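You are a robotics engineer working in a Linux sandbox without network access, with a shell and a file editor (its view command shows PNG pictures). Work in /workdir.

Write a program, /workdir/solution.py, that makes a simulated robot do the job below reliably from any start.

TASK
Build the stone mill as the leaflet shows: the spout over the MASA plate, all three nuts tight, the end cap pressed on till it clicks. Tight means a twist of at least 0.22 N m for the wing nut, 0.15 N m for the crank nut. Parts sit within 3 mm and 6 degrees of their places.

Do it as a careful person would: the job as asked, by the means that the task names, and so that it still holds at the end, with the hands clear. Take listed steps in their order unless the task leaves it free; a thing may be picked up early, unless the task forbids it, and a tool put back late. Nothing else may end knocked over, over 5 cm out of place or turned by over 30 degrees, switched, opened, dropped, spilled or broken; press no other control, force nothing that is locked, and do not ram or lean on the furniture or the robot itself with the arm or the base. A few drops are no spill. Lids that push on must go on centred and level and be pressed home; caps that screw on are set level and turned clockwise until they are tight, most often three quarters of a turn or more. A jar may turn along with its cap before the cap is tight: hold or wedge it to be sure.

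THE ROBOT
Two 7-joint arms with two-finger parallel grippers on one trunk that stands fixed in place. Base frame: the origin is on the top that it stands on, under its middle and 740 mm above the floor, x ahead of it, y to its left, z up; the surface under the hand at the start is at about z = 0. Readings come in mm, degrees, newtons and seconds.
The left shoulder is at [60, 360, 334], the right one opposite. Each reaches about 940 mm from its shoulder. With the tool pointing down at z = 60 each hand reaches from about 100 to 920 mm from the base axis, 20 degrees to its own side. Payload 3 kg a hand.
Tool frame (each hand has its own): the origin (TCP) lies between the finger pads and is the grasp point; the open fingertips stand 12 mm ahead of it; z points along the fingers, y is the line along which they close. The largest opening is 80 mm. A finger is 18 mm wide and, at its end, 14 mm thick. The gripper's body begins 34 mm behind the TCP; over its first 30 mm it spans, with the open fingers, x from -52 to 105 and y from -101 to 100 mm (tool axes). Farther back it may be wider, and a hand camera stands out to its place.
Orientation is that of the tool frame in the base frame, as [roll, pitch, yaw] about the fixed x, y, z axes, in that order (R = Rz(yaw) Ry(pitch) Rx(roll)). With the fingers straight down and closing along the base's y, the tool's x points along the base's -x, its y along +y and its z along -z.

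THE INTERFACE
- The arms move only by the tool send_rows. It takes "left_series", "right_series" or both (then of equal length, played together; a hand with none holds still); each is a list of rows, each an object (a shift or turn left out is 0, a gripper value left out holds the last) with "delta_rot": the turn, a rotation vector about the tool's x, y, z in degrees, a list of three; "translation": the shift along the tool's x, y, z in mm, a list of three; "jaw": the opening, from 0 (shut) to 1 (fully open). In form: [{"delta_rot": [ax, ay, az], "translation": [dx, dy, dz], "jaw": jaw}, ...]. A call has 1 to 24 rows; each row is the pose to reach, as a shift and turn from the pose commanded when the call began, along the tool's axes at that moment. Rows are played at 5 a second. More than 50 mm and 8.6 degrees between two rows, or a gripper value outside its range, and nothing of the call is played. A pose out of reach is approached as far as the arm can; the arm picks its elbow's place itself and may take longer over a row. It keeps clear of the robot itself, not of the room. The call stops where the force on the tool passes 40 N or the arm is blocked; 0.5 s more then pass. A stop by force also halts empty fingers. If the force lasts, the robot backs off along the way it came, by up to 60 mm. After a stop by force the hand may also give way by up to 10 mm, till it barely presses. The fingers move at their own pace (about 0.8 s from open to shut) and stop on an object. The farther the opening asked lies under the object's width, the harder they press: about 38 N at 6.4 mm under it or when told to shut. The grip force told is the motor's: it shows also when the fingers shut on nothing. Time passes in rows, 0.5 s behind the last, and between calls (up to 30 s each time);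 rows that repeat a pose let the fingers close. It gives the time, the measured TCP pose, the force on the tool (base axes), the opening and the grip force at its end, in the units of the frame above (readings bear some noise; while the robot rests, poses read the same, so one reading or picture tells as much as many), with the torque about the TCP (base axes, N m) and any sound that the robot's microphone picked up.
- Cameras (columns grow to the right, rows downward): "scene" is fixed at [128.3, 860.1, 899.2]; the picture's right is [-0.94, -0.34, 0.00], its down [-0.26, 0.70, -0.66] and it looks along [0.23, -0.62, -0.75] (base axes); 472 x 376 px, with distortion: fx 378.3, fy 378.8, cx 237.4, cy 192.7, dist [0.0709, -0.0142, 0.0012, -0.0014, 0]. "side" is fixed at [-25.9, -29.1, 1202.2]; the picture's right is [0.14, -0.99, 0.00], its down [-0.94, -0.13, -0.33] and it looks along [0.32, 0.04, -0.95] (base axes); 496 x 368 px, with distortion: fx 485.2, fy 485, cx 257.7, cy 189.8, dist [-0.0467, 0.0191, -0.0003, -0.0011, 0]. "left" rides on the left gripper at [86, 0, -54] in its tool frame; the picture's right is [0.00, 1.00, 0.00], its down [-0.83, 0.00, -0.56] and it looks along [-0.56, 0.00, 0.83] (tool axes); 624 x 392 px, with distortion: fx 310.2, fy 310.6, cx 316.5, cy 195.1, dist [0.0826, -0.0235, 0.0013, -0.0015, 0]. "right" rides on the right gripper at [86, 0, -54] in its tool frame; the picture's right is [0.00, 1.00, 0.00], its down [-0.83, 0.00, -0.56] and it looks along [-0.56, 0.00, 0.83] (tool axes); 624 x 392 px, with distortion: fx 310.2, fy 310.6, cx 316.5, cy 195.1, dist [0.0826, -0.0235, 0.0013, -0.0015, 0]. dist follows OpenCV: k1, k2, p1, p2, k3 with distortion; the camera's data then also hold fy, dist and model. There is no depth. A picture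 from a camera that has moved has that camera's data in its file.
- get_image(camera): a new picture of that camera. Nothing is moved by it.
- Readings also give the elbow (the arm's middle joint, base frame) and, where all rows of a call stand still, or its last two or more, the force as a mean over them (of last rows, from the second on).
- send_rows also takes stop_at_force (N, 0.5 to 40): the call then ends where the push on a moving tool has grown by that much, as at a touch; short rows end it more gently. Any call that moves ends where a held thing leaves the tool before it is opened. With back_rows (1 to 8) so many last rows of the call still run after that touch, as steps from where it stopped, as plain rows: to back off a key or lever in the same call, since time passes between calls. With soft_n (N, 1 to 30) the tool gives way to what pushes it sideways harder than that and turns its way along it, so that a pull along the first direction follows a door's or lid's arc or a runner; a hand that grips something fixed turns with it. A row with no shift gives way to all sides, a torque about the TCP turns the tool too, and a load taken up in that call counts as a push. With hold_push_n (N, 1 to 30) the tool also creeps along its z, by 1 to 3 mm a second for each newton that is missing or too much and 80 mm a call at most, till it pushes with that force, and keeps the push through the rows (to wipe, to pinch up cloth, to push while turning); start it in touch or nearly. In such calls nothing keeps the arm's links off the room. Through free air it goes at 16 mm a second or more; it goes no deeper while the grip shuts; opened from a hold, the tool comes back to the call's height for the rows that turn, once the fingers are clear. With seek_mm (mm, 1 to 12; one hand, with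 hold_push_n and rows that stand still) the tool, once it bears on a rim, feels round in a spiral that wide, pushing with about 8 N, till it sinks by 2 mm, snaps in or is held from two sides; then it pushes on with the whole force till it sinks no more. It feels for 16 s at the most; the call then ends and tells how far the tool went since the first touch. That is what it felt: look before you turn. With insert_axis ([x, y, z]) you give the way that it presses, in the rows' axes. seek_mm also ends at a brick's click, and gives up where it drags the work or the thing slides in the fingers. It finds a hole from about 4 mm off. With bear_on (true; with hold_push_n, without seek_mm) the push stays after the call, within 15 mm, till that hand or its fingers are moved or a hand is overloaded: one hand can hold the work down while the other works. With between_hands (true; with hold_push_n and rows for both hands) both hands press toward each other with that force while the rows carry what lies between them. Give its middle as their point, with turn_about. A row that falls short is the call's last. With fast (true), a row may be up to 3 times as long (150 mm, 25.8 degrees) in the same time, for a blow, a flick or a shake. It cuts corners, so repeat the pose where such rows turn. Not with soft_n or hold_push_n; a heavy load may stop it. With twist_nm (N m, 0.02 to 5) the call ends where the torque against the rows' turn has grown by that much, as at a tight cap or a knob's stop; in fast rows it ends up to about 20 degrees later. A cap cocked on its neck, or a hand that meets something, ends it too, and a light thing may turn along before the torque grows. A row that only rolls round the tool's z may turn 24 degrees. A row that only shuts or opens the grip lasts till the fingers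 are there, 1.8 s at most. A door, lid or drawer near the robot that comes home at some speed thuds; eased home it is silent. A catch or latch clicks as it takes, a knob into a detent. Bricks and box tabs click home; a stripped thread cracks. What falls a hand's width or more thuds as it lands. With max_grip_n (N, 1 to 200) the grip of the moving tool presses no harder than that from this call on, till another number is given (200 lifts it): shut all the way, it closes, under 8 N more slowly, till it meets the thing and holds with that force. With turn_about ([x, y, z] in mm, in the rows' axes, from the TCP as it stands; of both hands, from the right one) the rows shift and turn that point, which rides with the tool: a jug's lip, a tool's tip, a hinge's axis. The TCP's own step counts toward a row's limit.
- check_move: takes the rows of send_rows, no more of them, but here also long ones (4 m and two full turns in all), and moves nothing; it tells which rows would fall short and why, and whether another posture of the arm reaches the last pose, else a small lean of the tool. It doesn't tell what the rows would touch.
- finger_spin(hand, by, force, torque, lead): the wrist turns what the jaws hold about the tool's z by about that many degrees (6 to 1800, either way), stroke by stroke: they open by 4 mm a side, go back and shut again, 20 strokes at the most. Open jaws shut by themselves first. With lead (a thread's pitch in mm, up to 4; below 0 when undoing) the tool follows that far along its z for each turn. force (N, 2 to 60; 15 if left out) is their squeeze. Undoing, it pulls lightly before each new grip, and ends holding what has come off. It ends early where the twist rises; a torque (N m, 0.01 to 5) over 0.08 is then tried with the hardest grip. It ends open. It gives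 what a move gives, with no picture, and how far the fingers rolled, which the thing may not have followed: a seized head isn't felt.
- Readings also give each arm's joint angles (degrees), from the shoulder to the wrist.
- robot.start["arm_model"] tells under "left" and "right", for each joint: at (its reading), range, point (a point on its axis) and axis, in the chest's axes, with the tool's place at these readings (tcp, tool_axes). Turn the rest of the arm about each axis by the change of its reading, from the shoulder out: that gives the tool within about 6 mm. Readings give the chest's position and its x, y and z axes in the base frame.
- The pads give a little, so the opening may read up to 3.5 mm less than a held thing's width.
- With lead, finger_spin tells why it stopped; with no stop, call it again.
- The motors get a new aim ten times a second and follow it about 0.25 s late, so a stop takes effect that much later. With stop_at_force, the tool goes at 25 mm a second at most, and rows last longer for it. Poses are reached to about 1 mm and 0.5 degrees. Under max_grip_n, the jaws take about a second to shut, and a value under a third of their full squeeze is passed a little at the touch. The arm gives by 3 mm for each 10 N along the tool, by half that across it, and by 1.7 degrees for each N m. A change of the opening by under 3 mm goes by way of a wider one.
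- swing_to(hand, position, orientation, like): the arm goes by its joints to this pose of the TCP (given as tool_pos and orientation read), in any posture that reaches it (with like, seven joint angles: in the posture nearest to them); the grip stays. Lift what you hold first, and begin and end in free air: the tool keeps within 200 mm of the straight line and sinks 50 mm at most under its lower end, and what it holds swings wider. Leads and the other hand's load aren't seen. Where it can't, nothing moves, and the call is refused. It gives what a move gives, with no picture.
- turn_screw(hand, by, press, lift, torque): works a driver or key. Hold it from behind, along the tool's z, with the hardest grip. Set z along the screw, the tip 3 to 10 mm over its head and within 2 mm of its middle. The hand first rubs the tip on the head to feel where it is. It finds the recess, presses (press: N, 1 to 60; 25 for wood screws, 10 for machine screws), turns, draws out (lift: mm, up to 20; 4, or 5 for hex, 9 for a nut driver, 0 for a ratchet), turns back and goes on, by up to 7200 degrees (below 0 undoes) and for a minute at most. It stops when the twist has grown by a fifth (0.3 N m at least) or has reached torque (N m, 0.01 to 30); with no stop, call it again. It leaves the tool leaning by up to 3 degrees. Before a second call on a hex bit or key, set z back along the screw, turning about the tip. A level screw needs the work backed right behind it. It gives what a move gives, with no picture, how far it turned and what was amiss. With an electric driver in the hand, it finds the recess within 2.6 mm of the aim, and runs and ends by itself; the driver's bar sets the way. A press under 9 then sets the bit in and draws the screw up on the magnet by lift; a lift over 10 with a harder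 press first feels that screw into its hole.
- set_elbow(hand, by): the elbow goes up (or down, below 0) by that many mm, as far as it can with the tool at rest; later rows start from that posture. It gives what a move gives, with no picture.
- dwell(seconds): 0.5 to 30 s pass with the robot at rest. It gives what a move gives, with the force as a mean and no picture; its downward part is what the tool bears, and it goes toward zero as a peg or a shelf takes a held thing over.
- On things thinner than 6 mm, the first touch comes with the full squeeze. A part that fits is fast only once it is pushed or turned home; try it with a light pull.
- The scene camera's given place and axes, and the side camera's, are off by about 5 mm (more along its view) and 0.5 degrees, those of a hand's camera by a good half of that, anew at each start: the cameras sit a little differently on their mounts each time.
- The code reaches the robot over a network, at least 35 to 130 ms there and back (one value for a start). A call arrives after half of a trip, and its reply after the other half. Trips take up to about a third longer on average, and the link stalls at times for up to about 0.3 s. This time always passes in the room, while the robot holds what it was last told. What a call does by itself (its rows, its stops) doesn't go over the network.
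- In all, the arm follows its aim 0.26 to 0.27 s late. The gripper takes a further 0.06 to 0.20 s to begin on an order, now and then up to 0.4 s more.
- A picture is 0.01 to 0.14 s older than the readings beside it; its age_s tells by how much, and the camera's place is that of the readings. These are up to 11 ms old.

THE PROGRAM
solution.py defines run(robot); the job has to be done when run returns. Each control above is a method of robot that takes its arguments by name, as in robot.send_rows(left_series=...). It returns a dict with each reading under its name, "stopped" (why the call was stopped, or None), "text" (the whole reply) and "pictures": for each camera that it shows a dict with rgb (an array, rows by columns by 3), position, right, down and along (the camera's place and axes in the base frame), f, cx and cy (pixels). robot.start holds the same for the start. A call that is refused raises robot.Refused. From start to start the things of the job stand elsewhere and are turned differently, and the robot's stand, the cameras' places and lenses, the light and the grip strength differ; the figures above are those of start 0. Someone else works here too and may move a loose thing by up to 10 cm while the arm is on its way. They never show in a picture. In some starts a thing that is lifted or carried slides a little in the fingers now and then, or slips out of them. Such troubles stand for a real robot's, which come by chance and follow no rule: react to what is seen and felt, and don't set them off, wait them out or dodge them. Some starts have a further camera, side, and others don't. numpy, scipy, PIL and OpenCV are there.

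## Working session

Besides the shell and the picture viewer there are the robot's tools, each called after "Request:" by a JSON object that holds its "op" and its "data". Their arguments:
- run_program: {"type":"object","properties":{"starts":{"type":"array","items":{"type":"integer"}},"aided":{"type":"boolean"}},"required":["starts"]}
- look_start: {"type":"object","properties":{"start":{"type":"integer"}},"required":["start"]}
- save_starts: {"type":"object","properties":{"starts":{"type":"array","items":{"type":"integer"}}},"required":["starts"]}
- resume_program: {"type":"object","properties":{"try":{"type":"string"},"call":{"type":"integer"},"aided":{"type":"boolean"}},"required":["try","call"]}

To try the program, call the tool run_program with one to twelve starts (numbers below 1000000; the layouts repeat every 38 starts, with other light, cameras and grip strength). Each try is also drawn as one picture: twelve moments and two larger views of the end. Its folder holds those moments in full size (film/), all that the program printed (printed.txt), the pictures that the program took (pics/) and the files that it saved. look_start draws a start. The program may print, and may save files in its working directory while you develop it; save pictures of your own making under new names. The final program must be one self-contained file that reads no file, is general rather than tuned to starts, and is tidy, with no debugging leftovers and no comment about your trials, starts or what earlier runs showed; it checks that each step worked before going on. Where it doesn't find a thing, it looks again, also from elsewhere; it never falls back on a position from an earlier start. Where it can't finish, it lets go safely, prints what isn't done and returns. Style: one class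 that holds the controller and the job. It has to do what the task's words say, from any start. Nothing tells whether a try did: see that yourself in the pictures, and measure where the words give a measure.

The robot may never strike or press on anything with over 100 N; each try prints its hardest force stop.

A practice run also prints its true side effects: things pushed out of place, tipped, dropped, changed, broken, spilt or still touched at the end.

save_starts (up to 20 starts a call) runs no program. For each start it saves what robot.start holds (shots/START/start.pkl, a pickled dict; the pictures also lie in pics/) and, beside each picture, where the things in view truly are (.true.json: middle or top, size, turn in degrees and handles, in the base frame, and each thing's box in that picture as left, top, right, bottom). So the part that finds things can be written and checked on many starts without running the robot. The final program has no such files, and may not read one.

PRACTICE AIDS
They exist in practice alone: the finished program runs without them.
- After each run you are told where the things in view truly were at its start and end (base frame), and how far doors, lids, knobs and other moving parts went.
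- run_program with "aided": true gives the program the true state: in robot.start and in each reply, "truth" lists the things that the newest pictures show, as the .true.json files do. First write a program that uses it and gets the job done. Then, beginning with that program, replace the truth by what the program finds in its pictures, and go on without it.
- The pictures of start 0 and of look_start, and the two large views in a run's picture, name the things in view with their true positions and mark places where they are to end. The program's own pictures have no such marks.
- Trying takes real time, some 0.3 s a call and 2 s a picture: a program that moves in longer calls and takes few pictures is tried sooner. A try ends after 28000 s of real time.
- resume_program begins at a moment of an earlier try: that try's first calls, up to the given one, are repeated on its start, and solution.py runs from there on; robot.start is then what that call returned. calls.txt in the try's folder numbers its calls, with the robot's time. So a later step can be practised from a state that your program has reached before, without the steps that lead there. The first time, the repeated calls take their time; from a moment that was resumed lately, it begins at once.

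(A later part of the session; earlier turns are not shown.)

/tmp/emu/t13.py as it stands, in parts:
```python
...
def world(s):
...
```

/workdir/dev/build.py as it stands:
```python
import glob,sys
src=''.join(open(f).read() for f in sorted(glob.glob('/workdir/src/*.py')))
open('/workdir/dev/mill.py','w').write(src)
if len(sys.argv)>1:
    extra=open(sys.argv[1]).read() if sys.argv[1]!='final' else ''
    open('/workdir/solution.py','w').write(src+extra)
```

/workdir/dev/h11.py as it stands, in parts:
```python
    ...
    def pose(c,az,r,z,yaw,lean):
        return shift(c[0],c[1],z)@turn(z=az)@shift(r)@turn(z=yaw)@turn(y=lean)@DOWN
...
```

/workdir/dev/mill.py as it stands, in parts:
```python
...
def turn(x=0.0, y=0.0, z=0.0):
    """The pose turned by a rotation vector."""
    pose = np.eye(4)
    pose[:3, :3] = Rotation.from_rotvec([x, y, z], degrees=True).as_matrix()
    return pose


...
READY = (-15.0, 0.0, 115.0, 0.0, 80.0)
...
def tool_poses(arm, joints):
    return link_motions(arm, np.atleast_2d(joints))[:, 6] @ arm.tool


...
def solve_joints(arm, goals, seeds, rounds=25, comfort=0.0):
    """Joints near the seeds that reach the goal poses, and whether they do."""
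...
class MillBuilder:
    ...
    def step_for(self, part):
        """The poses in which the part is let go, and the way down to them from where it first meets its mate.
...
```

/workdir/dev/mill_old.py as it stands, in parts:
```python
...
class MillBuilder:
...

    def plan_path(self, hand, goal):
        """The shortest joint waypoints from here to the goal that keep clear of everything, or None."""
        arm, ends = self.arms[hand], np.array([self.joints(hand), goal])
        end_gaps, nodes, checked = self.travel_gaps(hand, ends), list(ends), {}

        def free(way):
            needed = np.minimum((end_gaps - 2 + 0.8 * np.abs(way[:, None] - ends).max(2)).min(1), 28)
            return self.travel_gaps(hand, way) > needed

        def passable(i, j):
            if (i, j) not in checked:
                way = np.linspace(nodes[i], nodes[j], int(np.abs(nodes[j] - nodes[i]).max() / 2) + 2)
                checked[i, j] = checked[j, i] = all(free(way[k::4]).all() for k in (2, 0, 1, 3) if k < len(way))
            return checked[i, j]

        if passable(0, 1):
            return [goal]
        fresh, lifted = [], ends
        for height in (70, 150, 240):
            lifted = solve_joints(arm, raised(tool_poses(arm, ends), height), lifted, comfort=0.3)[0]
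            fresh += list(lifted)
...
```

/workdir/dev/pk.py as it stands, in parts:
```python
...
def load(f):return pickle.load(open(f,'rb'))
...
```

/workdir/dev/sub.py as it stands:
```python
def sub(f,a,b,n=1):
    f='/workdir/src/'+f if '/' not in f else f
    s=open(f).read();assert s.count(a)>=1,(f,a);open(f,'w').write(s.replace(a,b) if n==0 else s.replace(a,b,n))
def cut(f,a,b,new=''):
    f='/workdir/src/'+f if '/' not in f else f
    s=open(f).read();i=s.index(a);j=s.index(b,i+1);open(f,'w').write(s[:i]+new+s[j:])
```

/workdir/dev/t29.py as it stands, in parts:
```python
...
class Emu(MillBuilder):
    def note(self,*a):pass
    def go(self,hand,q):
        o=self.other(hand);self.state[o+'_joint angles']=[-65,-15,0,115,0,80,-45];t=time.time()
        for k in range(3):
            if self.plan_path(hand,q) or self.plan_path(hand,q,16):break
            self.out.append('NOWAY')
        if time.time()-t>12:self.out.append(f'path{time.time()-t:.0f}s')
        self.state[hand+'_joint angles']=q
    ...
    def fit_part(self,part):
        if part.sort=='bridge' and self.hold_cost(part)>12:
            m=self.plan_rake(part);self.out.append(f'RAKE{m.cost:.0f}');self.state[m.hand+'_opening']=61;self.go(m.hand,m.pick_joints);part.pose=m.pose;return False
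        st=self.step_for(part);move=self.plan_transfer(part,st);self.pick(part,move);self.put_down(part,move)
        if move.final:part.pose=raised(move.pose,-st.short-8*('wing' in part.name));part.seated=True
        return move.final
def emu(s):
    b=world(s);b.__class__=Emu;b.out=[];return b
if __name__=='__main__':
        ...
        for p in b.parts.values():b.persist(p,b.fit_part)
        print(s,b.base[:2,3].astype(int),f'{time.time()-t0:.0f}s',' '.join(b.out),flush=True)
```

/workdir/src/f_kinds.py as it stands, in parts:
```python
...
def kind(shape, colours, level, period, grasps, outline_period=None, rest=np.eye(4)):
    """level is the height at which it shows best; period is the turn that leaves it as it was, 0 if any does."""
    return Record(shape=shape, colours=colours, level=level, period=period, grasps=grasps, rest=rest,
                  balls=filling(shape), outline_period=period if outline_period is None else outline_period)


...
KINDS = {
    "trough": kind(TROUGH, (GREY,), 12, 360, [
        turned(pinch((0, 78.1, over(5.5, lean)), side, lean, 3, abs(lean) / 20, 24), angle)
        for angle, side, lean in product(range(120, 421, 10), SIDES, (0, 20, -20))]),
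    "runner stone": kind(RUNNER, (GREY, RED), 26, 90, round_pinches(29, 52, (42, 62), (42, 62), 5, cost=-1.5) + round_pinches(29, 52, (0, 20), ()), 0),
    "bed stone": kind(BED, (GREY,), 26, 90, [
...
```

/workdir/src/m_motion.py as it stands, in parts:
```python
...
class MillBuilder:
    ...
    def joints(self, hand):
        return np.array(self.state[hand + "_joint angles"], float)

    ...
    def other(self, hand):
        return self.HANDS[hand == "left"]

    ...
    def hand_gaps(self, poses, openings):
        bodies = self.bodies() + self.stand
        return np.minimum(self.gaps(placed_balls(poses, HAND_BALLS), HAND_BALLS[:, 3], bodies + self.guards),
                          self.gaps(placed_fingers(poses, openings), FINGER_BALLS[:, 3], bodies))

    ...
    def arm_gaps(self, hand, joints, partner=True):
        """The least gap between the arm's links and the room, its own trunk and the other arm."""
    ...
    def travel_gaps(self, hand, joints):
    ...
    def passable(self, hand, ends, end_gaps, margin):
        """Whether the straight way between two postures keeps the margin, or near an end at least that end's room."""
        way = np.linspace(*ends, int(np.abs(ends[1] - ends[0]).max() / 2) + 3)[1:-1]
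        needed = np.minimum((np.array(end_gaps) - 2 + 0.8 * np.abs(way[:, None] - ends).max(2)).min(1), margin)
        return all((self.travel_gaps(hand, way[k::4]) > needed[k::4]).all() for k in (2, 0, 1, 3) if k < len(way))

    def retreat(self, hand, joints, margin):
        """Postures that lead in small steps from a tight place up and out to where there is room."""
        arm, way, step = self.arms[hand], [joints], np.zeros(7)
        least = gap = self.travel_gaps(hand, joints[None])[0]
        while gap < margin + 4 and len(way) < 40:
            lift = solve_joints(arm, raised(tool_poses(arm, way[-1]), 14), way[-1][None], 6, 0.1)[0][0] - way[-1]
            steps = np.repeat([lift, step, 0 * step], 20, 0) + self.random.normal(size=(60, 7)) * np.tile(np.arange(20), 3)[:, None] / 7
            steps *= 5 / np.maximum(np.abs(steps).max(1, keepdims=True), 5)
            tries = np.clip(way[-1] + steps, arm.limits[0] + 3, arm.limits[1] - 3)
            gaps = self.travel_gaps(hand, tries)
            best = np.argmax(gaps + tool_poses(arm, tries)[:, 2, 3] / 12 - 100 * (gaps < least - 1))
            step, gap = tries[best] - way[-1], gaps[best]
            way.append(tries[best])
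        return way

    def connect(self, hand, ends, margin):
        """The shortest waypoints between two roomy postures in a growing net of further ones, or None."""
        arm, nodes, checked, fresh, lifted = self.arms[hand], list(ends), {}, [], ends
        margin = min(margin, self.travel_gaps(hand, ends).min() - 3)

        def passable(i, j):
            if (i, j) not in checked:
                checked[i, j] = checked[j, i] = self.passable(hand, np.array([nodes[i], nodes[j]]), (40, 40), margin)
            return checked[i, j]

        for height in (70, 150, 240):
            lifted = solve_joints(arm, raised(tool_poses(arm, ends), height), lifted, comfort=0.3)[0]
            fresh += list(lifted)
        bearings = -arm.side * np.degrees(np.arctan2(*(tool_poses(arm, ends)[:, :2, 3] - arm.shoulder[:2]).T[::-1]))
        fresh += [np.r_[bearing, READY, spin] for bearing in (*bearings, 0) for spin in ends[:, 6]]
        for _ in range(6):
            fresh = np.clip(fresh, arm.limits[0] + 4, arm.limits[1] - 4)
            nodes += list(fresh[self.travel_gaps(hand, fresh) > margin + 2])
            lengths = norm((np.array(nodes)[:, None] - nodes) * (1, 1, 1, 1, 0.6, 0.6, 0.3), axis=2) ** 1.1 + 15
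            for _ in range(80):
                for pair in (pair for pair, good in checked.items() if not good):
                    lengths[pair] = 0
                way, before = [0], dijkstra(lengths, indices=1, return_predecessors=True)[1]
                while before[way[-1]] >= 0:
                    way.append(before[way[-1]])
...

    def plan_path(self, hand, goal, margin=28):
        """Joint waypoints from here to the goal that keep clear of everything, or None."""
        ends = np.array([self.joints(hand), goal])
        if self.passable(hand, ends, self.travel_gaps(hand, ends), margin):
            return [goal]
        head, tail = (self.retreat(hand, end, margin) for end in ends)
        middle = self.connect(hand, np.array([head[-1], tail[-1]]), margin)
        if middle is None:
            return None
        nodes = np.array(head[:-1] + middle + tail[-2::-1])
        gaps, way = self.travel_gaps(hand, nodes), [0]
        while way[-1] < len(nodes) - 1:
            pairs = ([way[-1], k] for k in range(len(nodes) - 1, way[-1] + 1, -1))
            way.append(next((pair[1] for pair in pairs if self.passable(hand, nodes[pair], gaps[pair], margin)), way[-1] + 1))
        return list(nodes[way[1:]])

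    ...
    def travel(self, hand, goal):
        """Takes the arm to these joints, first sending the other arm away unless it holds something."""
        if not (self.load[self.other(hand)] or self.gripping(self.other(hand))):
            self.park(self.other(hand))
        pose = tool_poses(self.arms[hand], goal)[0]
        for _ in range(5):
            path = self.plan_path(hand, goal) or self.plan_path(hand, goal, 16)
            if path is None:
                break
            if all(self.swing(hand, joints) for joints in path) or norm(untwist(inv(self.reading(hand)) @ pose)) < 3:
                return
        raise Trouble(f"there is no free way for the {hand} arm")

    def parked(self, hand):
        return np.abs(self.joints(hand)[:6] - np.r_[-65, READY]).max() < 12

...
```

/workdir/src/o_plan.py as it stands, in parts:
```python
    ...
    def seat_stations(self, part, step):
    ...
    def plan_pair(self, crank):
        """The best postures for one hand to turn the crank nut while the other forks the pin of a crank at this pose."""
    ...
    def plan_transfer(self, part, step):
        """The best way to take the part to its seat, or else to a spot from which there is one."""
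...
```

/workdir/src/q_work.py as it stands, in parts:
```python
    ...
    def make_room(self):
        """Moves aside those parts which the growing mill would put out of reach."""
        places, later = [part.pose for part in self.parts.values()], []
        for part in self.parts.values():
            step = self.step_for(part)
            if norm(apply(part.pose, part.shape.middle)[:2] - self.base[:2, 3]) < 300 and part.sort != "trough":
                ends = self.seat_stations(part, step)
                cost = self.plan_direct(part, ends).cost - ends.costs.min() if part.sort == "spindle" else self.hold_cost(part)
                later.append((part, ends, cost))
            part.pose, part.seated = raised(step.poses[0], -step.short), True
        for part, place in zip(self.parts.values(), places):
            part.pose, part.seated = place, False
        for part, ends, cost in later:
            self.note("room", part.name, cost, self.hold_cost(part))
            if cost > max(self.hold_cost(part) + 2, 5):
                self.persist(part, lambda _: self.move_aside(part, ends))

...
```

```bash
cd /workdir && grep -n "PART end cap" -A25 runs/025_start1/log.txt | cut -c1-250 | head -40
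```

```text
283:PART end cap
284-  #687 1384.4 swing l like[ 52.5   0.2   6.8 117.8 -14.9  88.6 -26.8] q[ 54.3   0.2   5.  117.9 -14.9  88.8 -26.7] -> [334.7, -0.2, 323.6] [180.0, -30.4, 90.0] F[0.6, 0.3, -0.5] M[0.01, -0.02, -0.01] o36.6 g0.0  stops so far: 6, the hardest at 46
285-  #688 look left end cap-look_from_above
286-    drift [0.0, 0.0, 0.0, 0.0, 0.0, 0.0] 0.0
287-    crank [-0.0, 0.0, 163.71, 0.02, -0.31, -7.06] -5.71 -7.1 0.29 [0.29, 0.09, 0.1, 0.03, 0.05, 0.03, 0.05, 0.05, 0.08, 0.1, 0.1, 0.18, 0.18, 0.07, 0.09, 0.07, 0.09, 0.06, 0.05, 0.03, 0.04, 0.03, 0.09, 0.03, 0.04, 0.04, 0.04, 0.06, 0.03, 0.04, 0.
288-    TRUE crank: true-bel[-0.6 -0.  -0.5] @[-38.    4.6 200. ] yaw175/-7.1 tilt1/0.3 z[163.0, 238.0] | crank nut: true-bel[-0.   3.6  0. ] @[ -1.    1.6 190. ] yaw-43/51.1 tilt1/0.1 z[182.0, 199.0]
289-    plan end cap right True 1.61 [0.0, 0.0, 14.0, -0.0, -0.0, -105.0]
290-  #689 1395.3 send_ r n1 [0. 0. 0.][0. 0. 0.]  -> [262.2, -793.5, 468.0] [-179.9, -0.1, 85.0] F[-0.1, 0.3, -0.3] M[0.01, -0.03, -0.04] o30.0 g0.0  stops so far: 6, the hardest at 46 N
291-  #690 1398.2 swing l like[-17.3  -8.9   2.  116.2  -6.   83.5 -26.6] q[-16.6  -8.8   1.4 116.   -6.1  83.6 -26.7] -> [509.9, 504.2, 405.3] [179.4, -12.5, 167.4] F[-0.5, 0.7, -0.9] M[0.03, 0.0, -0.02] o36.6 g0.1  stops so far: 6, the hardest at 4
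292-  #691 1400.3 swing l like[-65.  -15.    0.  115.    0.   80.  -26.6] q[-66.5 -14.9   1.3 114.9   0.3  80.1 -27.1] -> [261.7, 794.0, 467.8] [-179.9, -0.1, -141.8] F[-0.2, -0.4, 0.4] M[0.0, 0.01, -0.03] o36.6 g0.0  stops so far: 6, the hardest at 
293-CHECKPOINT trouble2 691
294-    TROUBLE there is no free way for the right arm
295-  #692 1433.0 swing l like[ -4.6  -7.1   3.8 118.8  11.7  83.5  10.4] q[ -7.6  -6.9   6.7 118.6  12.   83.7  10.1] -> [523.3, 326.1, 372.7] [-172.2, -17.2, -167.0] F[0.1, 0.3, 0.3] M[0.0, 0.02, 0.0] o36.6 g0.0  stops so far: 6, the hardest at 46 
296-  #693 1434.9 swing l like[ 33.8  -2.3   5.4 121.2  18.8  85.7  33.5] q[ 27.8  -2.4  11.3 121.3  19.1  85.6  33.4] -> [364.0, 29.0, 323.9] [-179.9, -30.2, -179.9] F[-0.3, 0.0, 0.3] M[-0.01, -0.01, 0.01] o36.6 g0.0  stops so far: 6, the hardest at
297-  #694 look left end cap-look_from_above
298-    drift [0.0, 0.0, 0.0, 0.0, 0.0, 0.0] 0.0
299-    crank [0.01, 0.01, 163.7, -0.02, 0.13, -6.69] -7.1 -6.72 0.36 [0.35, 0.09, 0.1, 0.08, 0.02, 0.03, 0.07, 0.02, 0.08, 0.12, 0.12, 0.11, 0.08, 0.11, 0.1, 0.05, 0.04, 0.05, 0.02, 0.01, 0.09, 0.08, 0.1, 0.1, 0.07, 0.05, 0.04, 0.02, 0.05, 0.04, 0.0
300-    TRUE crank: true-bel[-0.8  0.2 -0.8] @[-38.    4.6 200. ] yaw175/-6.7 tilt1/0.1 z[163.0, 238.0] | crank nut: true-bel[-0.   3.6  0. ] @[ -1.    1.6 190. ] yaw-43/51.1 tilt1/0.1 z[182.0, 199.0]
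301-    plan end cap right True 1.69 [0.0, 0.0, 14.0, 0.0, -0.0, 165.0]
302-  #695 1444.3 send_ r n1 [0. 0. 0.][0. 0. 0.]  -> [262.4, -793.4, 468.1] [-179.9, -0.1, 85.0] F[0.1, -0.3, -0.5] M[-0.01, 0.0, -0.02] o30.0 g0.0  stops so far: 6, the hardest at 46 N
303-  #696 1447.1 swing l like[-29.1 -10.2   4.4 117.4   7.4  82.2  31.3] q[-26.2 -10.3   1.6 117.6   6.9  82.   31.6] -> [496.8, 534.0, 406.4] [-179.5, -11.3, -122.3] F[-0.2, 0.0, -0.4] M[-0.01, -0.04, -0.02] o36.6 g0.1  stops so far: 6, the hardest
304-  #697 1449.0 swing l like[-65. -15.   0. 115.   0.  80.  30.] q[-64.7 -15.   -0.3 115.   -0.1  80.   30. ] -> [261.3, 793.7, 468.2] [179.9, 0.0, -85.0] F[0.2, -0.6, -0.1] M[0.0, 0.02, 0.01] o36.6 g0.0  stops so far: 6, the hardest at 46 N
305-  #698 1464.5 swing r like[-17.3 -14.8  12.6 103.9  19.   86.5  21.1] q[-17.3 -14.9  12.5 104.2  19.1  86.3  20.9] -> [551.2, -327.0, 552.8] [163.7, -1.9, 153.7] F[-0.1, -1.0, 0.1] M[0.02, 0.02, -0.03] o30.0 g0.0  stops so far: 6, the hardest at 
306-  #699 1467.2 swing r like[ 24.1 -14.5  23.7  94.3  35.8  92.2  13.3] q[ 23.7 -14.7  24.   94.3  35.8  92.3  13.3] -> [272.7, 95.5, 632.7] [149.6, 0.4, -142.4] F[0.4, 0.8, 0.5] M[-0.02, 0.01, -0.03] o30.0 g0.1  stops so far: 6, the hardest at 46 
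307-  #700 1469.1 swing r like[ 53.5   8.9   9.3 111.3  14.5  58.   57.2] q[ 53.2   9.    9.6 111.3  14.4  58.   57.2] -> [306.1, 188.3, 311.9] [171.7, -11.2, 178.8] F[0.9, -0.8, -0.4] M[0.02, 0.01, 0.0] o30.0 g0.0  stops so far: 6, the hardest at 46
308-  #701 1470.6 swing r like[ 75.4  26.3  -1.5 123.8  -1.2  32.8  89.5] q[ 75.6  26.3  -1.5 123.8  -1.5  32.8  89.9] -> [214.9, 172.4, 78.3] [-177.1, 1.4, 165.6] F[0.2, -0.1, 0.2] M[0.01, 0.05, -0.04] o30.0 g0.1  stops so far: 6, the hardest at 46 
```

```bash
cd /workdir/dev && export OMP_NUM_THREADS=1 OPENBLAS_NUM_THREADS=1 && cat > t35.py <<'E'
from t13 import *
b=world(1);d=pickle.load(open('/workdir/runs/025_start1/ck_trouble2.pkl','rb'))
for k in('base','parts','fixtures','wall','clutter'):setattr(b,k,d[k])
b.state.update(d['st'])
for p in b.parts.values():p.kind=KINDS[p.sort];p.shape=p.kind.shape;p.shunned=[]
print(b.joints('left'),b.joints('right'),b.fixtures.keys())
p=b.parts['end cap'];mv=b.plan_transfer(p,b.step_for(p));h=mv.hand;print(mv.hand,mv.cost,mv.pick_joints.round(),b.travel_gaps(mv.hand,mv.pick_joints[None]))
def show(P):
    P=np.array(P);T=tool_poses(b.arms[h],P);print(np.c_[P,T[:,:3,3],b.travel_gaps(h,P),b.arm_gaps(h,P),b.hand_gaps(T,30)].round())
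for k in range(3):
    show(b.retreat(h,mv.pick_joints,28))
    t=time.time();P=b.plan_path(mv.hand,mv.pick_joints);print(time.time()-t)
    if P:show(P)
t=time.time();Q=mv.pick_joints+np.random.randn(100,7);b.travel_gaps(h,Q);print(time.time()-t)
t=time.time();b.travel_gaps(h,Q[:5]);print(time.time()-t)
E
python3 t35.py
```

```text
[-66.5 -14.9   1.3 114.9   0.3  80.1 -27.1] [-64.7 -14.9  -0.2 114.9  -0.1  80.2  30. ] dict_keys(['base', 'leaflet', 'div'])
right 1.61010083336888 [ 77.  28.  -0. 122.   0.  30.  -1.] [22.01]
[[ 77.  28.  -0. 122.   0.  30.  -1. 189. 197.  74.  22.  22.  24.]
 [ 77.  28.  -0. 123.  -0.  30.  -2. 190. 191.  71.  26.  26.  26.]
 [ 77.  26.  -0. 123.  -0.  31.  -2. 190. 191.  85.  26.  26.  28.]
 [ 77.  26.  -0. 123.  -0.  31.  -2. 190. 191.  85.  26.  26.  28.]
 [ 75.  25.   2. 127.  -1.  27.  -1. 176. 181.  81.  30.  30.  38.]
 [ 74.  24.   5. 131.  -2.  23.   1. 165. 168.  74.  40.  40.  40.]]
16.456101179122925
[[ 77.  28.  -0. 122.   0.  30.  -1. 189. 197.  74.  22.  22.  24.]
 [ 76.  26.   0. 123.   0.  31.  -2. 193. 192.  86.  27.  28.  27.]
 [ 76.  26.   0. 123.   0.  31.  -2. 193. 192.  86.  27.  28.  27.]
 [ 76.  26.   0. 123.   0.  31.  -2. 193. 192.  86.  27.  28.  27.]
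 [ 77.  25.  -0. 124.  -0.  32.  -2. 187. 183.  89.  27.  27.  28.]
 [ 77.  24.  -0. 128.  -1.  34.  -0. 177. 150.  74.  35.  35.  36.]]
1.7817206382751465
[[ 84.   5.  -7. 127.  -0.  60.  -1. 170. 123. 227.  35.  35.  40.]
 [ 83.  22.  -6. 129.   2.  40.  -3. 170. 123.  77.  35.  35.  36.]
 [ 77.  28.  -0. 122.   0.  30.  -1. 189. 197.  74.  22.  22.  24.]]
[[ 77.  28.  -0. 122.   0.  30.  -1. 189. 197.  74.  22.  22.  24.]
 [ 77.  26.  -0. 124.   0.  31.  -0. 188. 187.  87.  27.  27.  28.]
 [ 75.  24.   2. 127.   1.  33.   1. 181. 167.  87.  31.  36.  31.]
 [ 74.  22.   4. 130.   3.  35.   3. 160. 144.  83.  40.  40.  40.]]
16.4327449798584
0.14382553100585938
0.021142244338989258
```

```bash
cd /workdir && export OMP_NUM_THREADS=1 OPENBLAS_NUM_THREADS=1 && python3 - <<'E'
import sys
sys.path.insert(0,'dev'); from sub import *
m='src/m_motion.py'
sub(m,'''    def retreat(self, hand, joints, margin):
        """Postures that lead in small steps from a tight place up and out to where there is room."""
        arm, way, step = self.arms[hand], [joints], np.zeros(7)
        least = gap = self.travel_gaps(hand, joints[None])[0]
        while gap < margin + 4 and len(way) < 40:
''','''    def retreat(self, hand, joints, margin, height):
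        """Postures that lead in small steps from a tight place to where there is room, and up to the height."""
        arm, way, step = self.arms[hand], [joints], np.zeros(7)
        least = gap = self.travel_gaps(hand, joints[None])[0]
        while (gap < margin + 4 or tool_poses(arm, way[-1])[0, 2, 3] < height) and len(way) < 40:
''')
sub(m,'''            best = np.argmax(gaps + tool_poses(arm, tries)[:, 2, 3] / 12 - 100 * (gaps < least - 1))
''','''            heights = np.minimum(tool_poses(arm, tries)[:, 2, 3], height + 300)
            best = np.argmax(np.minimum(gaps, margin + 6) + heights / 8 - 100 * (gaps < min(least, margin + 4) - 1))
''')
sub(m,'def connect(self, hand, ends, margin):','def connect(self, hand, ends, margin, rounds):')
sub(m,'        for _ in range(6):\n            fresh = np.clip','        for _ in range(rounds):\n            fresh = np.clip')
cut(m,'    def plan_path(','        nodes = np.array(head','''    def plan_path(self, hand, goal):
        """Joint waypoints from here to the goal that keep clear of everything, or None."""
        ends = np.array([self.joints(hand), goal])
        if self.passable(hand, ends, self.travel_gaps(hand, ends), 28):
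            return [goal]
        for margin, height, rounds in ((28, 0, 1), (28, 280, 2), (20, 380, 3), (14, 330, 5)):
            head, tail = (self.retreat(hand, end, margin, height) for end in ends)
            middle = self.connect(hand, np.array([head[-1], tail[-1]]), margin, rounds)
            if middle:
                break
        else:
            return None
''')
sub(m,'path = self.plan_path(hand, goal) or self.plan_path(hand, goal, 16)','path = self.plan_path(hand, goal)')
sub('dev/t29.py','''            if self.plan_path(hand,q) or self.plan_path(hand,q,16):break
            self.out.append('NOWAY')
        if time.time()-t>12:self.out.append(f'path{time.time()-t:.0f}s')''','''            if self.plan_path(hand,q):break
            self.out.append('NOWAY')
        self.tp=getattr(self,'tp',0)+time.time()-t
        if time.time()-t>12:
            self.out.append(f'path{time.time()-t:.0f}s');pickle.dump(({k:v for k,v in vars(self).items() if k!='robot'}|{'state':{k:v for k,v in self.state.items() if k!='pictures'}},hand,q),open(f'/tmp/paths/{self.s}_{len(self.out)}.pkl','wb'))''')
sub('dev/t29.py',"b.out=[];return b","b.out=[];b.s=s;return b")
sub('dev/t29.py',"f'{time.time()-t0:.0f}s',","f'{time.time()-t0:.0f}s ({b.tp:.0f})',")
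sub('dev/t29.py',"        return move.final\n","""        if move.final and part.sort=='crank nut':
            m=self.plan_pair(self.parts['crank'].pose@turn(z=-4));self.out.append(f'pair{m.cost:.0f}')
            if np.isfinite(m.cost):
                self.state[m.hand+'_opening']=37;self.go(m.hand,m.pick_joints)
                self.state[m.hand+'_joint angles']=solve_joints(self.arms[m.hand],(m.pose@m.grasp.pose)[None],m.pick_joints[None])[0][0]
                self.state[m.helper+'_opening']=36;self.go(m.helper,m.fork_joints,False);self.go(m.helper,np.array([-65,-15,0,115,0,80,-45.]),False)
        return move.final
""")
sub('dev/t29.py',"""    def go(self,hand,q):
        o=self.other(hand);self.state[o+'_joint angles']=[-65,-15,0,115,0,80,-45];t=time.time()
""","""    def go(self,hand,q,alone=True):
        o=self.other(hand)
        if alone and not self.parked(o):self.go(o,np.r_[-65,READY,np.clip(self.joints(o)[6],-120,30)],False)
        t=time.time()
""")
sub('dev/t35.py','b.retreat(h,mv.pick_joints,28)','b.retreat(h,mv.pick_joints,28,280)')
E
python3 dev/build.py; mkdir -p /tmp/paths; cd dev; python3 t35.py
```

```text
[-66.5 -14.9   1.3 114.9   0.3  80.1 -27.1] [-64.7 -14.9  -0.2 114.9  -0.1  80.2  30. ] dict_keys(['base', 'leaflet', 'div'])
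right 1.61010083336888 [ 77.  28.  -0. 122.   0.  30.  -1.] [22.01]
[[ 77.  28.  -0. 122.   0.  30.  -1. 189. 197.  74.  22.  22.  24.]
 [ 77.  26.  -1. 122.  -0.  32.  -1. 198. 194.  87.  24.  28.  24.]
 [ 77.  26.  -1. 122.  -0.  32.  -1. 198. 194.  87.  24.  28.  24.]
 [ 77.  27.  -0. 122.   0.  31.  -1. 197. 196.  87.  25.  27.  25.]
 [ 75.  25.   2. 126.  -1.  27.   0. 183. 187.  82.  27.  29.  27.]
 [ 74.  24.   5. 129.  -2.  23.   2. 166. 178.  79.  35.  35.  40.]
 [ 75.  23.   3. 131.  -3.  22.   6. 177. 171.  84.  40.  40.  40.]
 [ 76.  20.   2. 134.  -5.  22.   6. 169. 156.  90.  40.  40.  40.]
 [ 78.  17.   1. 137.  -8.  21.   6. 159. 151. 105.  35.  35.  40.]
 [ 80.  12.   1. 136.  -8.  26.   4. 146. 162. 148.  34.  34.  40.]
 [ 80.  12.   1. 136.  -8.  26.   4. 146. 162. 148.  34.  34.  40.]
 [ 76.   8.  -1. 138. -13.  29.   4. 204. 138. 169.  40.  40.  40.]
 [ 75.   3.  -2. 137. -16.  33.   1. 221. 138. 212.  40.  40.  40.]
 [ 73.  -2.  -3. 132. -18.  37.  -3. 264. 154. 289.  40.  40.  40.]]
2.884211778640747
[[ 74.   1.  -3. 129. -20.  37.   8. 264. 171. 283.  40.  40.  40.]
 [ 77.  16.  -1. 132.  -7.  36.   4. 185. 136. 121.  37.  37.  39.]
 [ 79.  25.  -2. 129.  -2.  31.  -0. 175. 146.  58.  36.  36.  39.]
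 [ 77.  28.  -0. 122.   0.  30.  -1. 189. 197.  74.  22.  22.  24.]]
[[ 77.  28.  -0. 122.   0.  30.  -1. 189. 197.  74.  22.  22.  24.]
 [ 77.  26.  -1. 123.  -0.  31.  -1. 196. 195.  87.  25.  27.  25.]
 [ 77.  27.  -1. 122.  -0.  31.  -1. 196. 197.  87.  26.  26.  26.]
 [ 77.  27.  -1. 122.  -0.  31.  -1. 196. 197.  87.  26.  26.  26.]
 [ 77.  27.  -1. 122.  -0.  31.  -1. 196. 197.  87.  26.  26.  26.]
 [ 77.  27.  -1. 122.  -0.  31.  -1. 196. 197.  87.  26.  26.  26.]
 [ 76.  25.   2. 125.   2.  33.  -5. 174. 174.  80.  28.  28.  39.]
 [ 74.  23.   4. 128.   4.  37.  -8. 168. 145.  83.  36.  40.  36.]
 [ 71.  20.   5. 130.   8.  41. -13. 167. 127.  97.  34.  40.  34.]
 [ 71.  16.   6. 129.   6.  41. -12. 168. 145. 129.  35.  35.  40.]
 [ 73.  13.   6. 131.   5.  46. -12. 149. 126. 140.  40.  40.  40.]
 [ 73.   8.   4. 129.   1.  49. -11. 172. 140. 193.  36.  36.  40.]
 [ 73.   3.   1. 127.  -2.  52.  -9. 211. 147. 251.  40.  40.  40.]
 [ 74.  -2.  -1. 123.  -3.  55.  -6. 230. 159. 324.  38.  38.  40.]]
3.1654067039489746
[[ 74.  -2.   3. 134.   4.  48.   1. 168. 130. 248.  38.  38.  40.]
 [ 78.  17.   2. 133.   7.  37.  -2. 141. 125. 100.  37.  37.  40.]
 [ 77.  22.   0. 129.   4.  35.  -1. 171. 147.  85.  39.  40.  39.]
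 [ 77.  28.  -0. 122.   0.  30.  -1. 189. 197.  74.  22.  22.  24.]]
[[ 77.  28.  -0. 122.   0.  30.  -1. 189. 197.  74.  22.  22.  24.]
 [ 77.  26.  -1. 122.  -1.  32.  -2. 195. 193.  87.  25.  25.  26.]
 [ 77.  26.  -1. 122.  -1.  32.  -2. 195. 193.  87.  25.  25.  26.]
 [ 75.  25.   2. 126.  -2.  30.  -2. 184. 181.  83.  26.  29.  26.]
 [ 76.  23.   1. 128.  -2.  32.  -1. 181. 166.  89.  34.  35.  34.]
 [ 76.  23.   1. 128.  -2.  32.  -1. 181. 166.  89.  34.  35.  34.]
 [ 76.  23.   1. 128.  -2.  32.  -2. 181. 167.  90.  34.  34.  35.]
 [ 76.  22.   1. 128.  -2.  33.  -2. 180. 158.  91.  35.  36.  35.]
 [ 75.  19.   3. 131.  -3.  38.  -1. 162. 132.  98.  36.  36.  40.]
 [ 74.  15.   4. 131.  -2.  41.  -0. 166. 135. 129.  34.  34.  40.]
 [ 72.  10.   5. 131.  -2.  44.  -2. 176. 136. 170.  33.  33.  40.]
 [ 68.   5.   5. 130.  -3.  47.  -3. 223. 139. 223.  40.  40.  40.]
 [ 63.  -0.   6. 126.  -4.  48.  -5. 258. 154. 295.  40.  40.  40.]]
4.310875415802002
[[ 56.  -1.  11. 134.   1.  13.   0. 303. 195. 333.  40.  40.  40.]
 [ 64.   8.   8. 141.  -3.  13.   3. 217. 153. 172.  38.  40.  38.]
 [ 72.  19.   7. 134.  -6.  23.  -1. 152. 162.  99.  33.  33.  40.]
 [ 70.  23.   7. 130.  -4.  24.  -2. 179. 173.  88.  36.  40.  36.]
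 [ 77.  28.  -0. 122.   0.  30.  -1. 189. 197.  74.  22.  22.  24.]]
0.13029766082763672
0.021216154098510742
```

```bash
cd /workdir/dev && export OMP_NUM_THREADS=1 OPENBLAS_NUM_THREADS=1 && python3 - <<'E'
import sys
from sub import *
sub('/workdir/src/q_work.py','''                ends = self.seat_stations(part, step)
                cost =''','''                ends = self.seat_stations(part, step)
                cost =''')
E
(nohup python3 t29.py 0 5 9 13 17 26 31 33 28 3 10 12 14 16 18 20 22 24 30 > /tmp/emuA.txt 2>&1 &) ; (nohup python3 t29.py 2 8 1 4 6 7 11 15 19 21 23 25 27 29 32 34 35 36 37 > /tmp/emuB.txt 2>&1 &); sleep 5; cat ../src/d_vision.py
```

```text
# ---------------------------------------------------------------- pictures and edges

FINGER = solid(loft([(-36, 20, 9, 12, 0), (-24, 18, 9, 11.5, 0), (-6, 7.5, 8.5, 10, 0), (12, 7, 8, 9.5, 0)]))
OPPONENT = np.array([[0.3, 0.5, 0.2], [0.9, -0.9, 0.0], [0.4, 0.4, -0.8]], np.float32)


def make_view(picture, opening):
    """A picture with its lens, and the camera's pose as it is told."""
    told = shift(*picture["position"])
    told[:3, :3] = Rotation.from_matrix(np.c_[picture["right"], picture["down"], picture["along"]]).as_matrix()
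    rgb = np.ascontiguousarray(picture["rgb"][..., :3])
    return Record(rgb=rgb, told=told, camera=told, tool=told @ inv(MOUNT), opening=opening, tints=None,
                  tones=cv2.GaussianBlur(rgb.astype(np.float32) @ OPPONENT.T, (0, 0), 0.6),
                  focal=np.array([picture["f"], picture.get("fy", picture["f"])], float),
                  centre=np.array([picture["cx"], picture["cy"]], float),
                  lens=np.array(picture.get("dist", np.zeros(5)), float))


def project(view, points):
    """Pixels of points given in the camera's frame."""
    flat = np.clip(points[..., :2] / np.maximum(points[..., 2:], 1), -1.6, 1.6)
    x, y = flat[..., 0], flat[..., 1]
    k1, k2, p1, p2, k3 = view.lens
    r = np.minimum(x * x + y * y, 2)
    gain = 1 + r * (k1 + r * (k2 + r * k3))
    bent = np.stack([x * gain + 2 * p1 * x * y + p2 * (r + 2 * x * x),
                     y * gain + 2 * p2 * x * y + p1 * (r + 2 * y * y)], -1)
    return bent * view.focal + view.centre


def pixels_of(view, points):
    return project(view, apply(inv(view.camera), points))


def rays_of(view, pixels):
    matrix = np.array([[view.focal[0], 0, view.centre[0]], [0, view.focal[1], view.centre[1]], [0, 0, 1]])
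    flat = cv2.undistortPoints(np.asarray(pixels, float).reshape(-1, 1, 2), matrix, view.lens)[:, 0]
    return np.c_[flat, np.ones(len(flat))] @ view.camera[:3, :3].T


def on_level(view, pixels, height):
    """Where the pixels' rays meet the level plane at this height."""
    rays, eye = rays_of(view, pixels), view.camera[:3, 3]
    return eye + rays * ((height - eye[2]) / np.minimum(rays[:, 2:], -1e-3))


def table_points(view):
    """Where each pixel's ray meets the level of the table top."""
    height, width = view.rgb.shape[:2]
    pixels = np.stack(np.meshgrid(np.arange(1.5, width, 4), np.arange(1.5, height, 4)), -1)
    return cv2.resize(on_level(view, pixels, 0).reshape(*pixels.shape[:2], 3), (width, height))


def in_picture(view, pixels, border=3):
    size = np.array(view.rgb.shape[1::-1])
    return ((pixels > border) & (pixels < size - 1 - border)).all(-1)


def sample(image, pixels):
    """The image's values at pixels (n, m, 2)."""
    maps = pixels.astype(np.float32)
    return cv2.remap(image, maps[..., 0], maps[..., 1], cv2.INTER_LINEAR, borderMode=cv2.BORDER_REPLICATE)


def finger_bodies(tool, opening):
    return [(FINGER, tool @ turn(z=angle) @ shift(opening / 2)) for angle in (90, -90)]


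def outline(piece, section, spacing):
    """Points round one section of a loft, with their tangents."""
    z, x, hx, hy, r = section
    if hx == hy == 0:
        angle = np.linspace(0, 2 * np.pi, max(12, int(2 * np.pi * r / spacing)), endpoint=False) + 0.05
        c, s = np.cos(angle), np.sin(angle)
        return np.c_[x + r * c, piece.y + r * s, 0 * c + z], np.c_[-s, c, 0 * c]
    sides = [line((x - hx, piece.y + k * (hy + r), z), (x + hx, piece.y + k * (hy + r), z), spacing) for k in (-1, 1)]
    sides += [line((x + k * (hx + r), piece.y - hy, z), (x + k * (hx + r), piece.y + hy, z), spacing) for k in (-1, 1)]
    return tuple(np.vstack(part) for part in zip(*sides))


def line(start, end, spacing):
    start, end = np.array(start, float), np.array(end, float)
    count = max(1, int(round(norm(end - start) / spacing)))
    shares = (np.arange(count)[:, None] + 0.5) / count
    return start + shares * (end - start), np.tile(unit(end - start), (count, 1))


def creases(shape):
    """The shape's sharp edges: points, tangents, the normals of both faces and the inner angle."""
    if shape.edges is None:
        pieces = []
        for piece in shape.lofts:
            spacing = np.clip(piece.sections[:, 2:].max() / 8, 1.2, 5)
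            pieces += [outline(piece, section, spacing) for section in piece.sections]
            if not piece.sections[:, 4].any():
                for a, b in product((-1, 1), repeat=2):
                    corners = [(x + a * hx, piece.y + b * hy, z) for z, x, hx, hy, _ in piece.sections]
                    pieces += [line(p, q, spacing) for p, q in zip(corners, corners[1:])]
        points, tangents = (np.vstack(part) for part in zip(*pieces))
        across = unit(np.cross(tangents, (0.31, 0.57, 0.76)))
        basis = np.stack([across, np.cross(tangents, across)], 1)

        def direction(angle):
            return np.stack([np.cos(angle), np.sin(angle)], -1) @ basis

        angles = np.arange(60) * np.pi / 30
        inside = distance(shape, points[:, None] + 0.25 * direction(angles[None])) < 0
        begins = inside & ~np.roll(inside, 1, 1)
        first, span = angles[begins.argmax(1)] - np.pi / 60, inside.mean(1) * 2 * np.pi
        normals = direction(np.c_[first - np.pi / 2, first + span + np.pi / 2])
        keep = (begins.sum(1) == 1) & (np.abs(span - np.pi) > 0.15)
        shape.edges = points[keep], tangents[keep], normals[keep], np.degrees(span[keep])
    return shape.edges


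def contours(shape, eye):
    """Points, tangents and normals where the round sides turn away from the eye."""
    found = [np.zeros((3, 0, 3))]
    for piece in shape.lofts:
        if piece.hole or piece.sections[:, 2:4].any():
            continue
        for (z0, x, _, _, r0), (z1, _, _, _, r1) in zip(piece.sections, piece.sections[1:]):
            z, r = line((z0, r0, 0), (z1, r1, 0), np.clip((z1 - z0) / 14, 1.2, 4))[0].T[:2]
            slope, dx, dy = (r1 - r0) / (z1 - z0), eye[0] - x, eye[1] - piece.y
            cosine = (r0 + slope * (eye[2] - z0)) / max(np.hypot(dx, dy), 1e-6)
            for side in (-1, 1) * bool(abs(cosine) < 1):
                angle = np.arctan2(dy, dx) + side * np.arccos(cosine)
                c, s, ones = np.cos(angle), np.sin(angle), np.ones((len(z), 1))
                found.append(np.array([np.c_[x + r * c, piece.y + r * s, z], ones * unit(np.array([slope * c, slope * s, 1])),
                                       ones * unit(np.array([c, s, -slope]))]))
    points, tangents, normals = np.concatenate(found, 1)
    keep = distance(shape, points + 0.2 * normals) > 0.05
    keep &= distance(shape, points - 0.2 * normals) < 0
    return points[keep], tangents[keep], normals[keep]


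def unhidden(points, eye, bodies):
    """Which points the eye sees past the bodies."""
    rays, ranges = unit(eye - points), norm(eye - points, axis=1)
    clear = np.ones(len(points), bool)
    for shape, pose in bodies:
        origin, ray = (points - pose[:3, 3]) @ pose[:3, :3], rays @ pose[:3, :3]
        ends = (np.array([shape.low, shape.high])[:, None] - origin) / np.where(np.abs(ray) < 1e-9, 1e-9, ray)
        gone, last = np.maximum(ends.min(0).max(1), 0.6), np.minimum(ends.max(0).min(1), ranges)
        for _ in range(40):
            going = np.flatnonzero(clear & (gone < last))
            if not len(going):
                break
            gap = distance(shape, origin[going] + gone[going, None] * ray[going])
            clear[going[gap < 0]] = False
            gone[going] += np.maximum(gap, 1.2)
    return clear


def seen_edges(view, shape, seen_as, others=()):
    """Points, tangents and weights of the edges that show of a shape at this pose in the camera's frame."""
    eye = inv(seen_as)[:3, 3]
    points, tangents, normals, inner = creases(shape)
    facing = (normals * unit(eye - points)[:, None]).sum(-1) > 0.03
    sharpness = np.clip((np.abs(inner - 180) - 25) / 65, 0, 1)
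    weights = np.where(inner < 180, np.where(facing.all(1), 0.7 * sharpness, facing.any(1)),
                       0.3 * sharpness * facing.all(1))
    weights = weights * np.where(points[:, 2] < shape.low[2] + 0.1, 0.5, 1)
    more_points, more_tangents, more_normals = contours(shape, eye)
    outward = np.vstack([unit(normals.sum(1)), more_normals])
    points, tangents = np.vstack([points, more_points]), np.vstack([tangents, more_tangents])
    weights = np.r_[weights, np.ones(len(more_points))]
    weights *= np.minimum(1.3 * norm(np.cross(tangents, unit(eye - points)), axis=1), 1)
    keep = (weights > 0.1) & in_picture(view, project(view, apply(seen_as, points)))
    back = inv(view.camera @ seen_as)
    bodies = [(shape, np.eye(4))] + [(other, back @ pose) for other, pose in others]
    keep[keep] = unhidden(points[keep] + 0.3 * outward[keep], eye, bodies)
    return points[keep], tangents[keep], weights[keep]


def edge_pixels(view, points, tangents, seen_as):
    """Pixels of edge points and the unit normals of the edges in the picture."""
    pixels = project(view, apply(seen_as, points))
    along = unit(project(view, apply(seen_as, points + 0.1 * tangents)) - pixels)
    return pixels, along[..., ::-1] * (1, -1)


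def edge_profiles(view, pixels, normals, reach):
    """Offsets along the normals, and how strong an edge of that direction lies at each."""
    offsets = np.arange(-reach - 1, reach + 1.01, 0.5)
    spots = pixels[:, None] + offsets[:, None] * normals[:, None]
    before, middle, after = (sample(view.tones, spots + k * normals[:, None, ::-1] * (1, -1)) for k in (-1, 0, 1))
    tones = (before + middle + after) / 3
    level = ndimage.uniform_filter1d(tones[..., 0], 9, axis=1)[:, 1:-1] + 25
    across = norm(tones[:, 2:] - tones[:, :-2], axis=2)
    return offsets[1:-1], np.maximum(across - 0.25 * norm(after - before, axis=2)[:, 1:-1], 0) / level


def edge_merits(view, pixels, normals, reach):
    """Offsets along the normals, how surely an edge lies at each (0 to 1), and the profiles that tell so."""
    offsets, strength = edge_profiles(view, pixels, normals, reach)
    left, middle, right = strength[:, :-2], strength[:, 1:-1], strength[:, 2:]
    merit = middle ** 2 / (middle ** 2 + 0.04 ** 2) * (middle >= left) * (middle > right)
    return offsets[1:-1], merit, (left, middle, right)


def nearest_edges(view, pixels, normals, reach):
    """For each pixel the offset of the likeliest edge within reach, and its strength from 0 to 1."""
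    offsets, merit, profiles = edge_merits(view, pixels, normals, reach)
    best = (merit * (profiles[1] + 0.1) ** 0.3 * np.exp(-(offsets / (0.8 * reach)) ** 2)).argmax(1)
    a, b, c, merit = (values[np.arange(len(best)), best] for values in (*profiles, merit))
    return offsets[best] + 0.25 * np.clip((c - a) / np.maximum(2 * b - a - c, 1e-6), -1, 1), merit


def search_edges(sights, seen_as, spread):
    """The values, anywhere within the spread, that lay the most edges onto edges: a narrowing random search."""
    random, skip = np.random.default_rng(0), sum(len(sight[1]) for sight in sights) // 400 + 1
    sights = [(view, *(part[::skip] for part in edges)) for view, *edges in sights]
    poses = [seen_as(0.01 * step) for step in np.vstack([0 * spread, np.diag(spread)])]
    lines = [edge_pixels(view, points, tangents, pose) for (view, points, tangents, _), pose in zip(sights, poses[0])]
    slopes = np.hstack([[100 * ((project(sight[0], apply(moved[k], sight[1])) - pixels) * normals).sum(1) for moved in poses[1:]]
                        for k, (sight, (pixels, normals)) in enumerate(zip(sights, lines))]).astype(np.float32)
    reach = int(np.clip(2.5 * np.percentile(norm(slopes, axis=0), 80), 3, 40))
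    merits = [edge_merits(sight[0], *line, reach) for sight, line in zip(sights, lines)]
    merit = np.vstack([m * np.minimum(profiles[1] / 0.25, 1) ** 0.3 for _, m, profiles in merits])
    weights, middle = np.concatenate([sight[3] for sight in sights]), merit.shape[1] // 2
    shape = np.linalg.eigh(slopes * weights @ slopes.T / weights.sum())
    best, step = np.zeros((1, len(spread))), 1e3
    for blur in np.geomspace(max(reach / 9, 1.2), 0.8, 4):
        bell = np.exp(-(np.arange(-int(4 * blur), int(4 * blur) + 1) / (2 * blur)) ** 2)
        near = np.exp(ndimage.grey_dilation(np.log(merit + 1e-3), structure=np.log(bell)[None], mode="constant", cval=-7))
        near = np.pad(near * weights[:, None] / weights.sum(), ((0, 0), (1, 1)))
        sizes = np.minimum(1.1, step / np.sqrt(np.maximum(shape[0], 1e-9)))
        trials = np.vstack([best, best[random.integers(len(best), size=1500)]
                            + random.normal(size=(1500, len(spread))) * sizes @ shape[1].T])
        cells = np.clip(2 * (trials.astype(np.float32) @ slopes) + middle + 1.5, 0, near.shape[1] - 1).astype(np.int32)
        scores = near.ravel()[cells + near.shape[1] * np.arange(len(near))].sum(1) - (trials ** 2).sum(1) / 100
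        best, step = trials[np.argsort(-scores)[:20]], 0.7 * blur
    return best[0] * spread


def fit_edges(sights, seen_as, spread, reaches, start=0.0):
    """Finds the values that lay edges best onto pictures.

    sights holds (view, edge points, tangents, weights); seen_as(values) gives each sight's pose in its
    camera's frame. The values are expected within spread of zero. Returns them with the
    share of each sight's edges that is borne out.
    """
    spread = np.array(spread, float)
    values = np.zeros(len(spread)) + start
    used = [k for k, sight in enumerate(sights) if len(sight[1])]

    def match(reach):
        poses = seen_as(values)
        for k in used:
            view, points, tangents, weights = sights[k]
            pixels, normals = edge_pixels(view, points, tangents, poses[k])
            offsets, merit = nearest_edges(view, pixels, normals, reach)
            yield k, pixels + offsets[:, None] * normals, normals, weights * merit, offsets

    for reach in np.repeat(reaches, 2) if used else ():
        matches = list(match(reach))

        def misses(trial):
            poses = seen_as(trial)
            return np.concatenate([((project(sights[k][0], apply(poses[k], sights[k][1])) - found) * normals).sum(1)
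                                   for k, found, normals, _, _ in matches])

        trust = np.concatenate([m[3] for m in matches])
        miss = misses(values)
        slopes = np.array([misses(values + 0.01 * step) - miss for step in np.eye(len(values))]).T / 0.01
        change = np.zeros(len(values))
        for _ in range(5):
            weight = 0.25 * trust / (1 + ((miss + slopes @ change) / (0.3 * reach)) ** 2) ** 2
            change = -np.linalg.solve(slopes.T @ (weight[:, None] * slopes) + np.diag(spread ** -2.0),
                                      slopes.T @ (weight * miss) + values / spread ** 2)
        values = values + change
    support = np.zeros(len(sights))
    for k, _, _, trust, offsets in match(2):
        support[k] = (trust * np.exp(-(offsets / 0.9) ** 2)).sum() / (sights[k][3].sum() + 1)
    return values, support


def viewpoint(target, away, elevation=90.0, bearing=0.0):
    """The tool pose whose camera looks at the target from so far away, facing along the bearing."""
    facing = turn(z=bearing) @ turn(y=elevation - 55.77) @ DOWN @ MOUNT
    facing[:3, 3] = np.array(target) - away * facing[:3, 2]
    return facing @ inv(MOUNT)
```

```bash
cd /workdir && for d in runs/01[0-9]_* runs/02*; do n=$(grep -c "grasp \[" $d/log.txt 2>/dev/null); echo "$d picks=$n $(grep -h "TROUBLE" $d/log.txt 2>/dev/null | cut -c13-70 | sort | uniq -c | tr '\n' ';' | tr -s ' ')"; done | cut -c1-330
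```

```text
runs/010_start0 picks=0 
runs/011_start0 picks=0 
runs/012_start1 picks=0 
runs/012_start4 picks=0 
runs/013_start1 picks=5 
runs/013_start4 picks=0 
runs/014_start1 picks=0 
runs/015_start1 picks=2 
runs/016_start1 picks=4 
runs/016_start10 picks=2 
runs/016_start26 picks=3 
runs/016_start6 picks=1 
runs/017_start26 picks=0 
runs/018_start10 picks=5 
runs/018_start20 picks=4 
runs/018_start21 picks=1  1 the bridge is not where it was;
runs/018_start6 picks=2 
runs/019_start10 picks=2  9 no hand can take hold of the spindle; 1 the spindle is not where it was;
runs/019_start20 picks=4  1 the first wing nut would not get tight; 8 the left arm fell short of its aim;
runs/019_start25 picks=11  7 no hand can take hold of the first wing nut; 1 the first wing nut would not get tight; 1 the spindle is not where it was;
runs/019_start6 picks=11  1 the first wing nut is not where it was; 7 the first wing nut is nowhere to be seen; 1 the first wing nut would not get tight; 1 the spindle is not where it was; 3 there is no free way for the right arm;
runs/020_start1 picks=16  1 row 1 steps farther than a row can; nothing moved; 1 the crank nut is not where it was; 4 the crank nut is nowhere to be seen; 1 the crank nut would not get tight;
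runs/020_start20 picks=9  1 the crank nut is not where it was; 4 the crank nut is nowhere to be seen; 1 the crank nut would not get tight;
runs/020_start25 picks=12  4 the right arm fell short of its aim; 1 the spindle is not where it was;
runs/020_start6 picks=5  4 there is no free way for the right arm;
runs/021_start20 picks=0 
runs/022_start1 picks=2  1 the grip is not in its seat; 4 the grip is nowhere to be seen;
runs/023_start1 picks=2  1 the left arm fell short of its aim; 4 there is no free way for the right arm;
runs/024_start1 picks=1  1 the left arm fell short of its aim; 2 the right arm fell short of its aim; 4 the spindle turned along before the crank nut was tight;
runs/025_start1 picks=3  1 the crank nut would not get tight; 1 there is no free way for the right arm;
```

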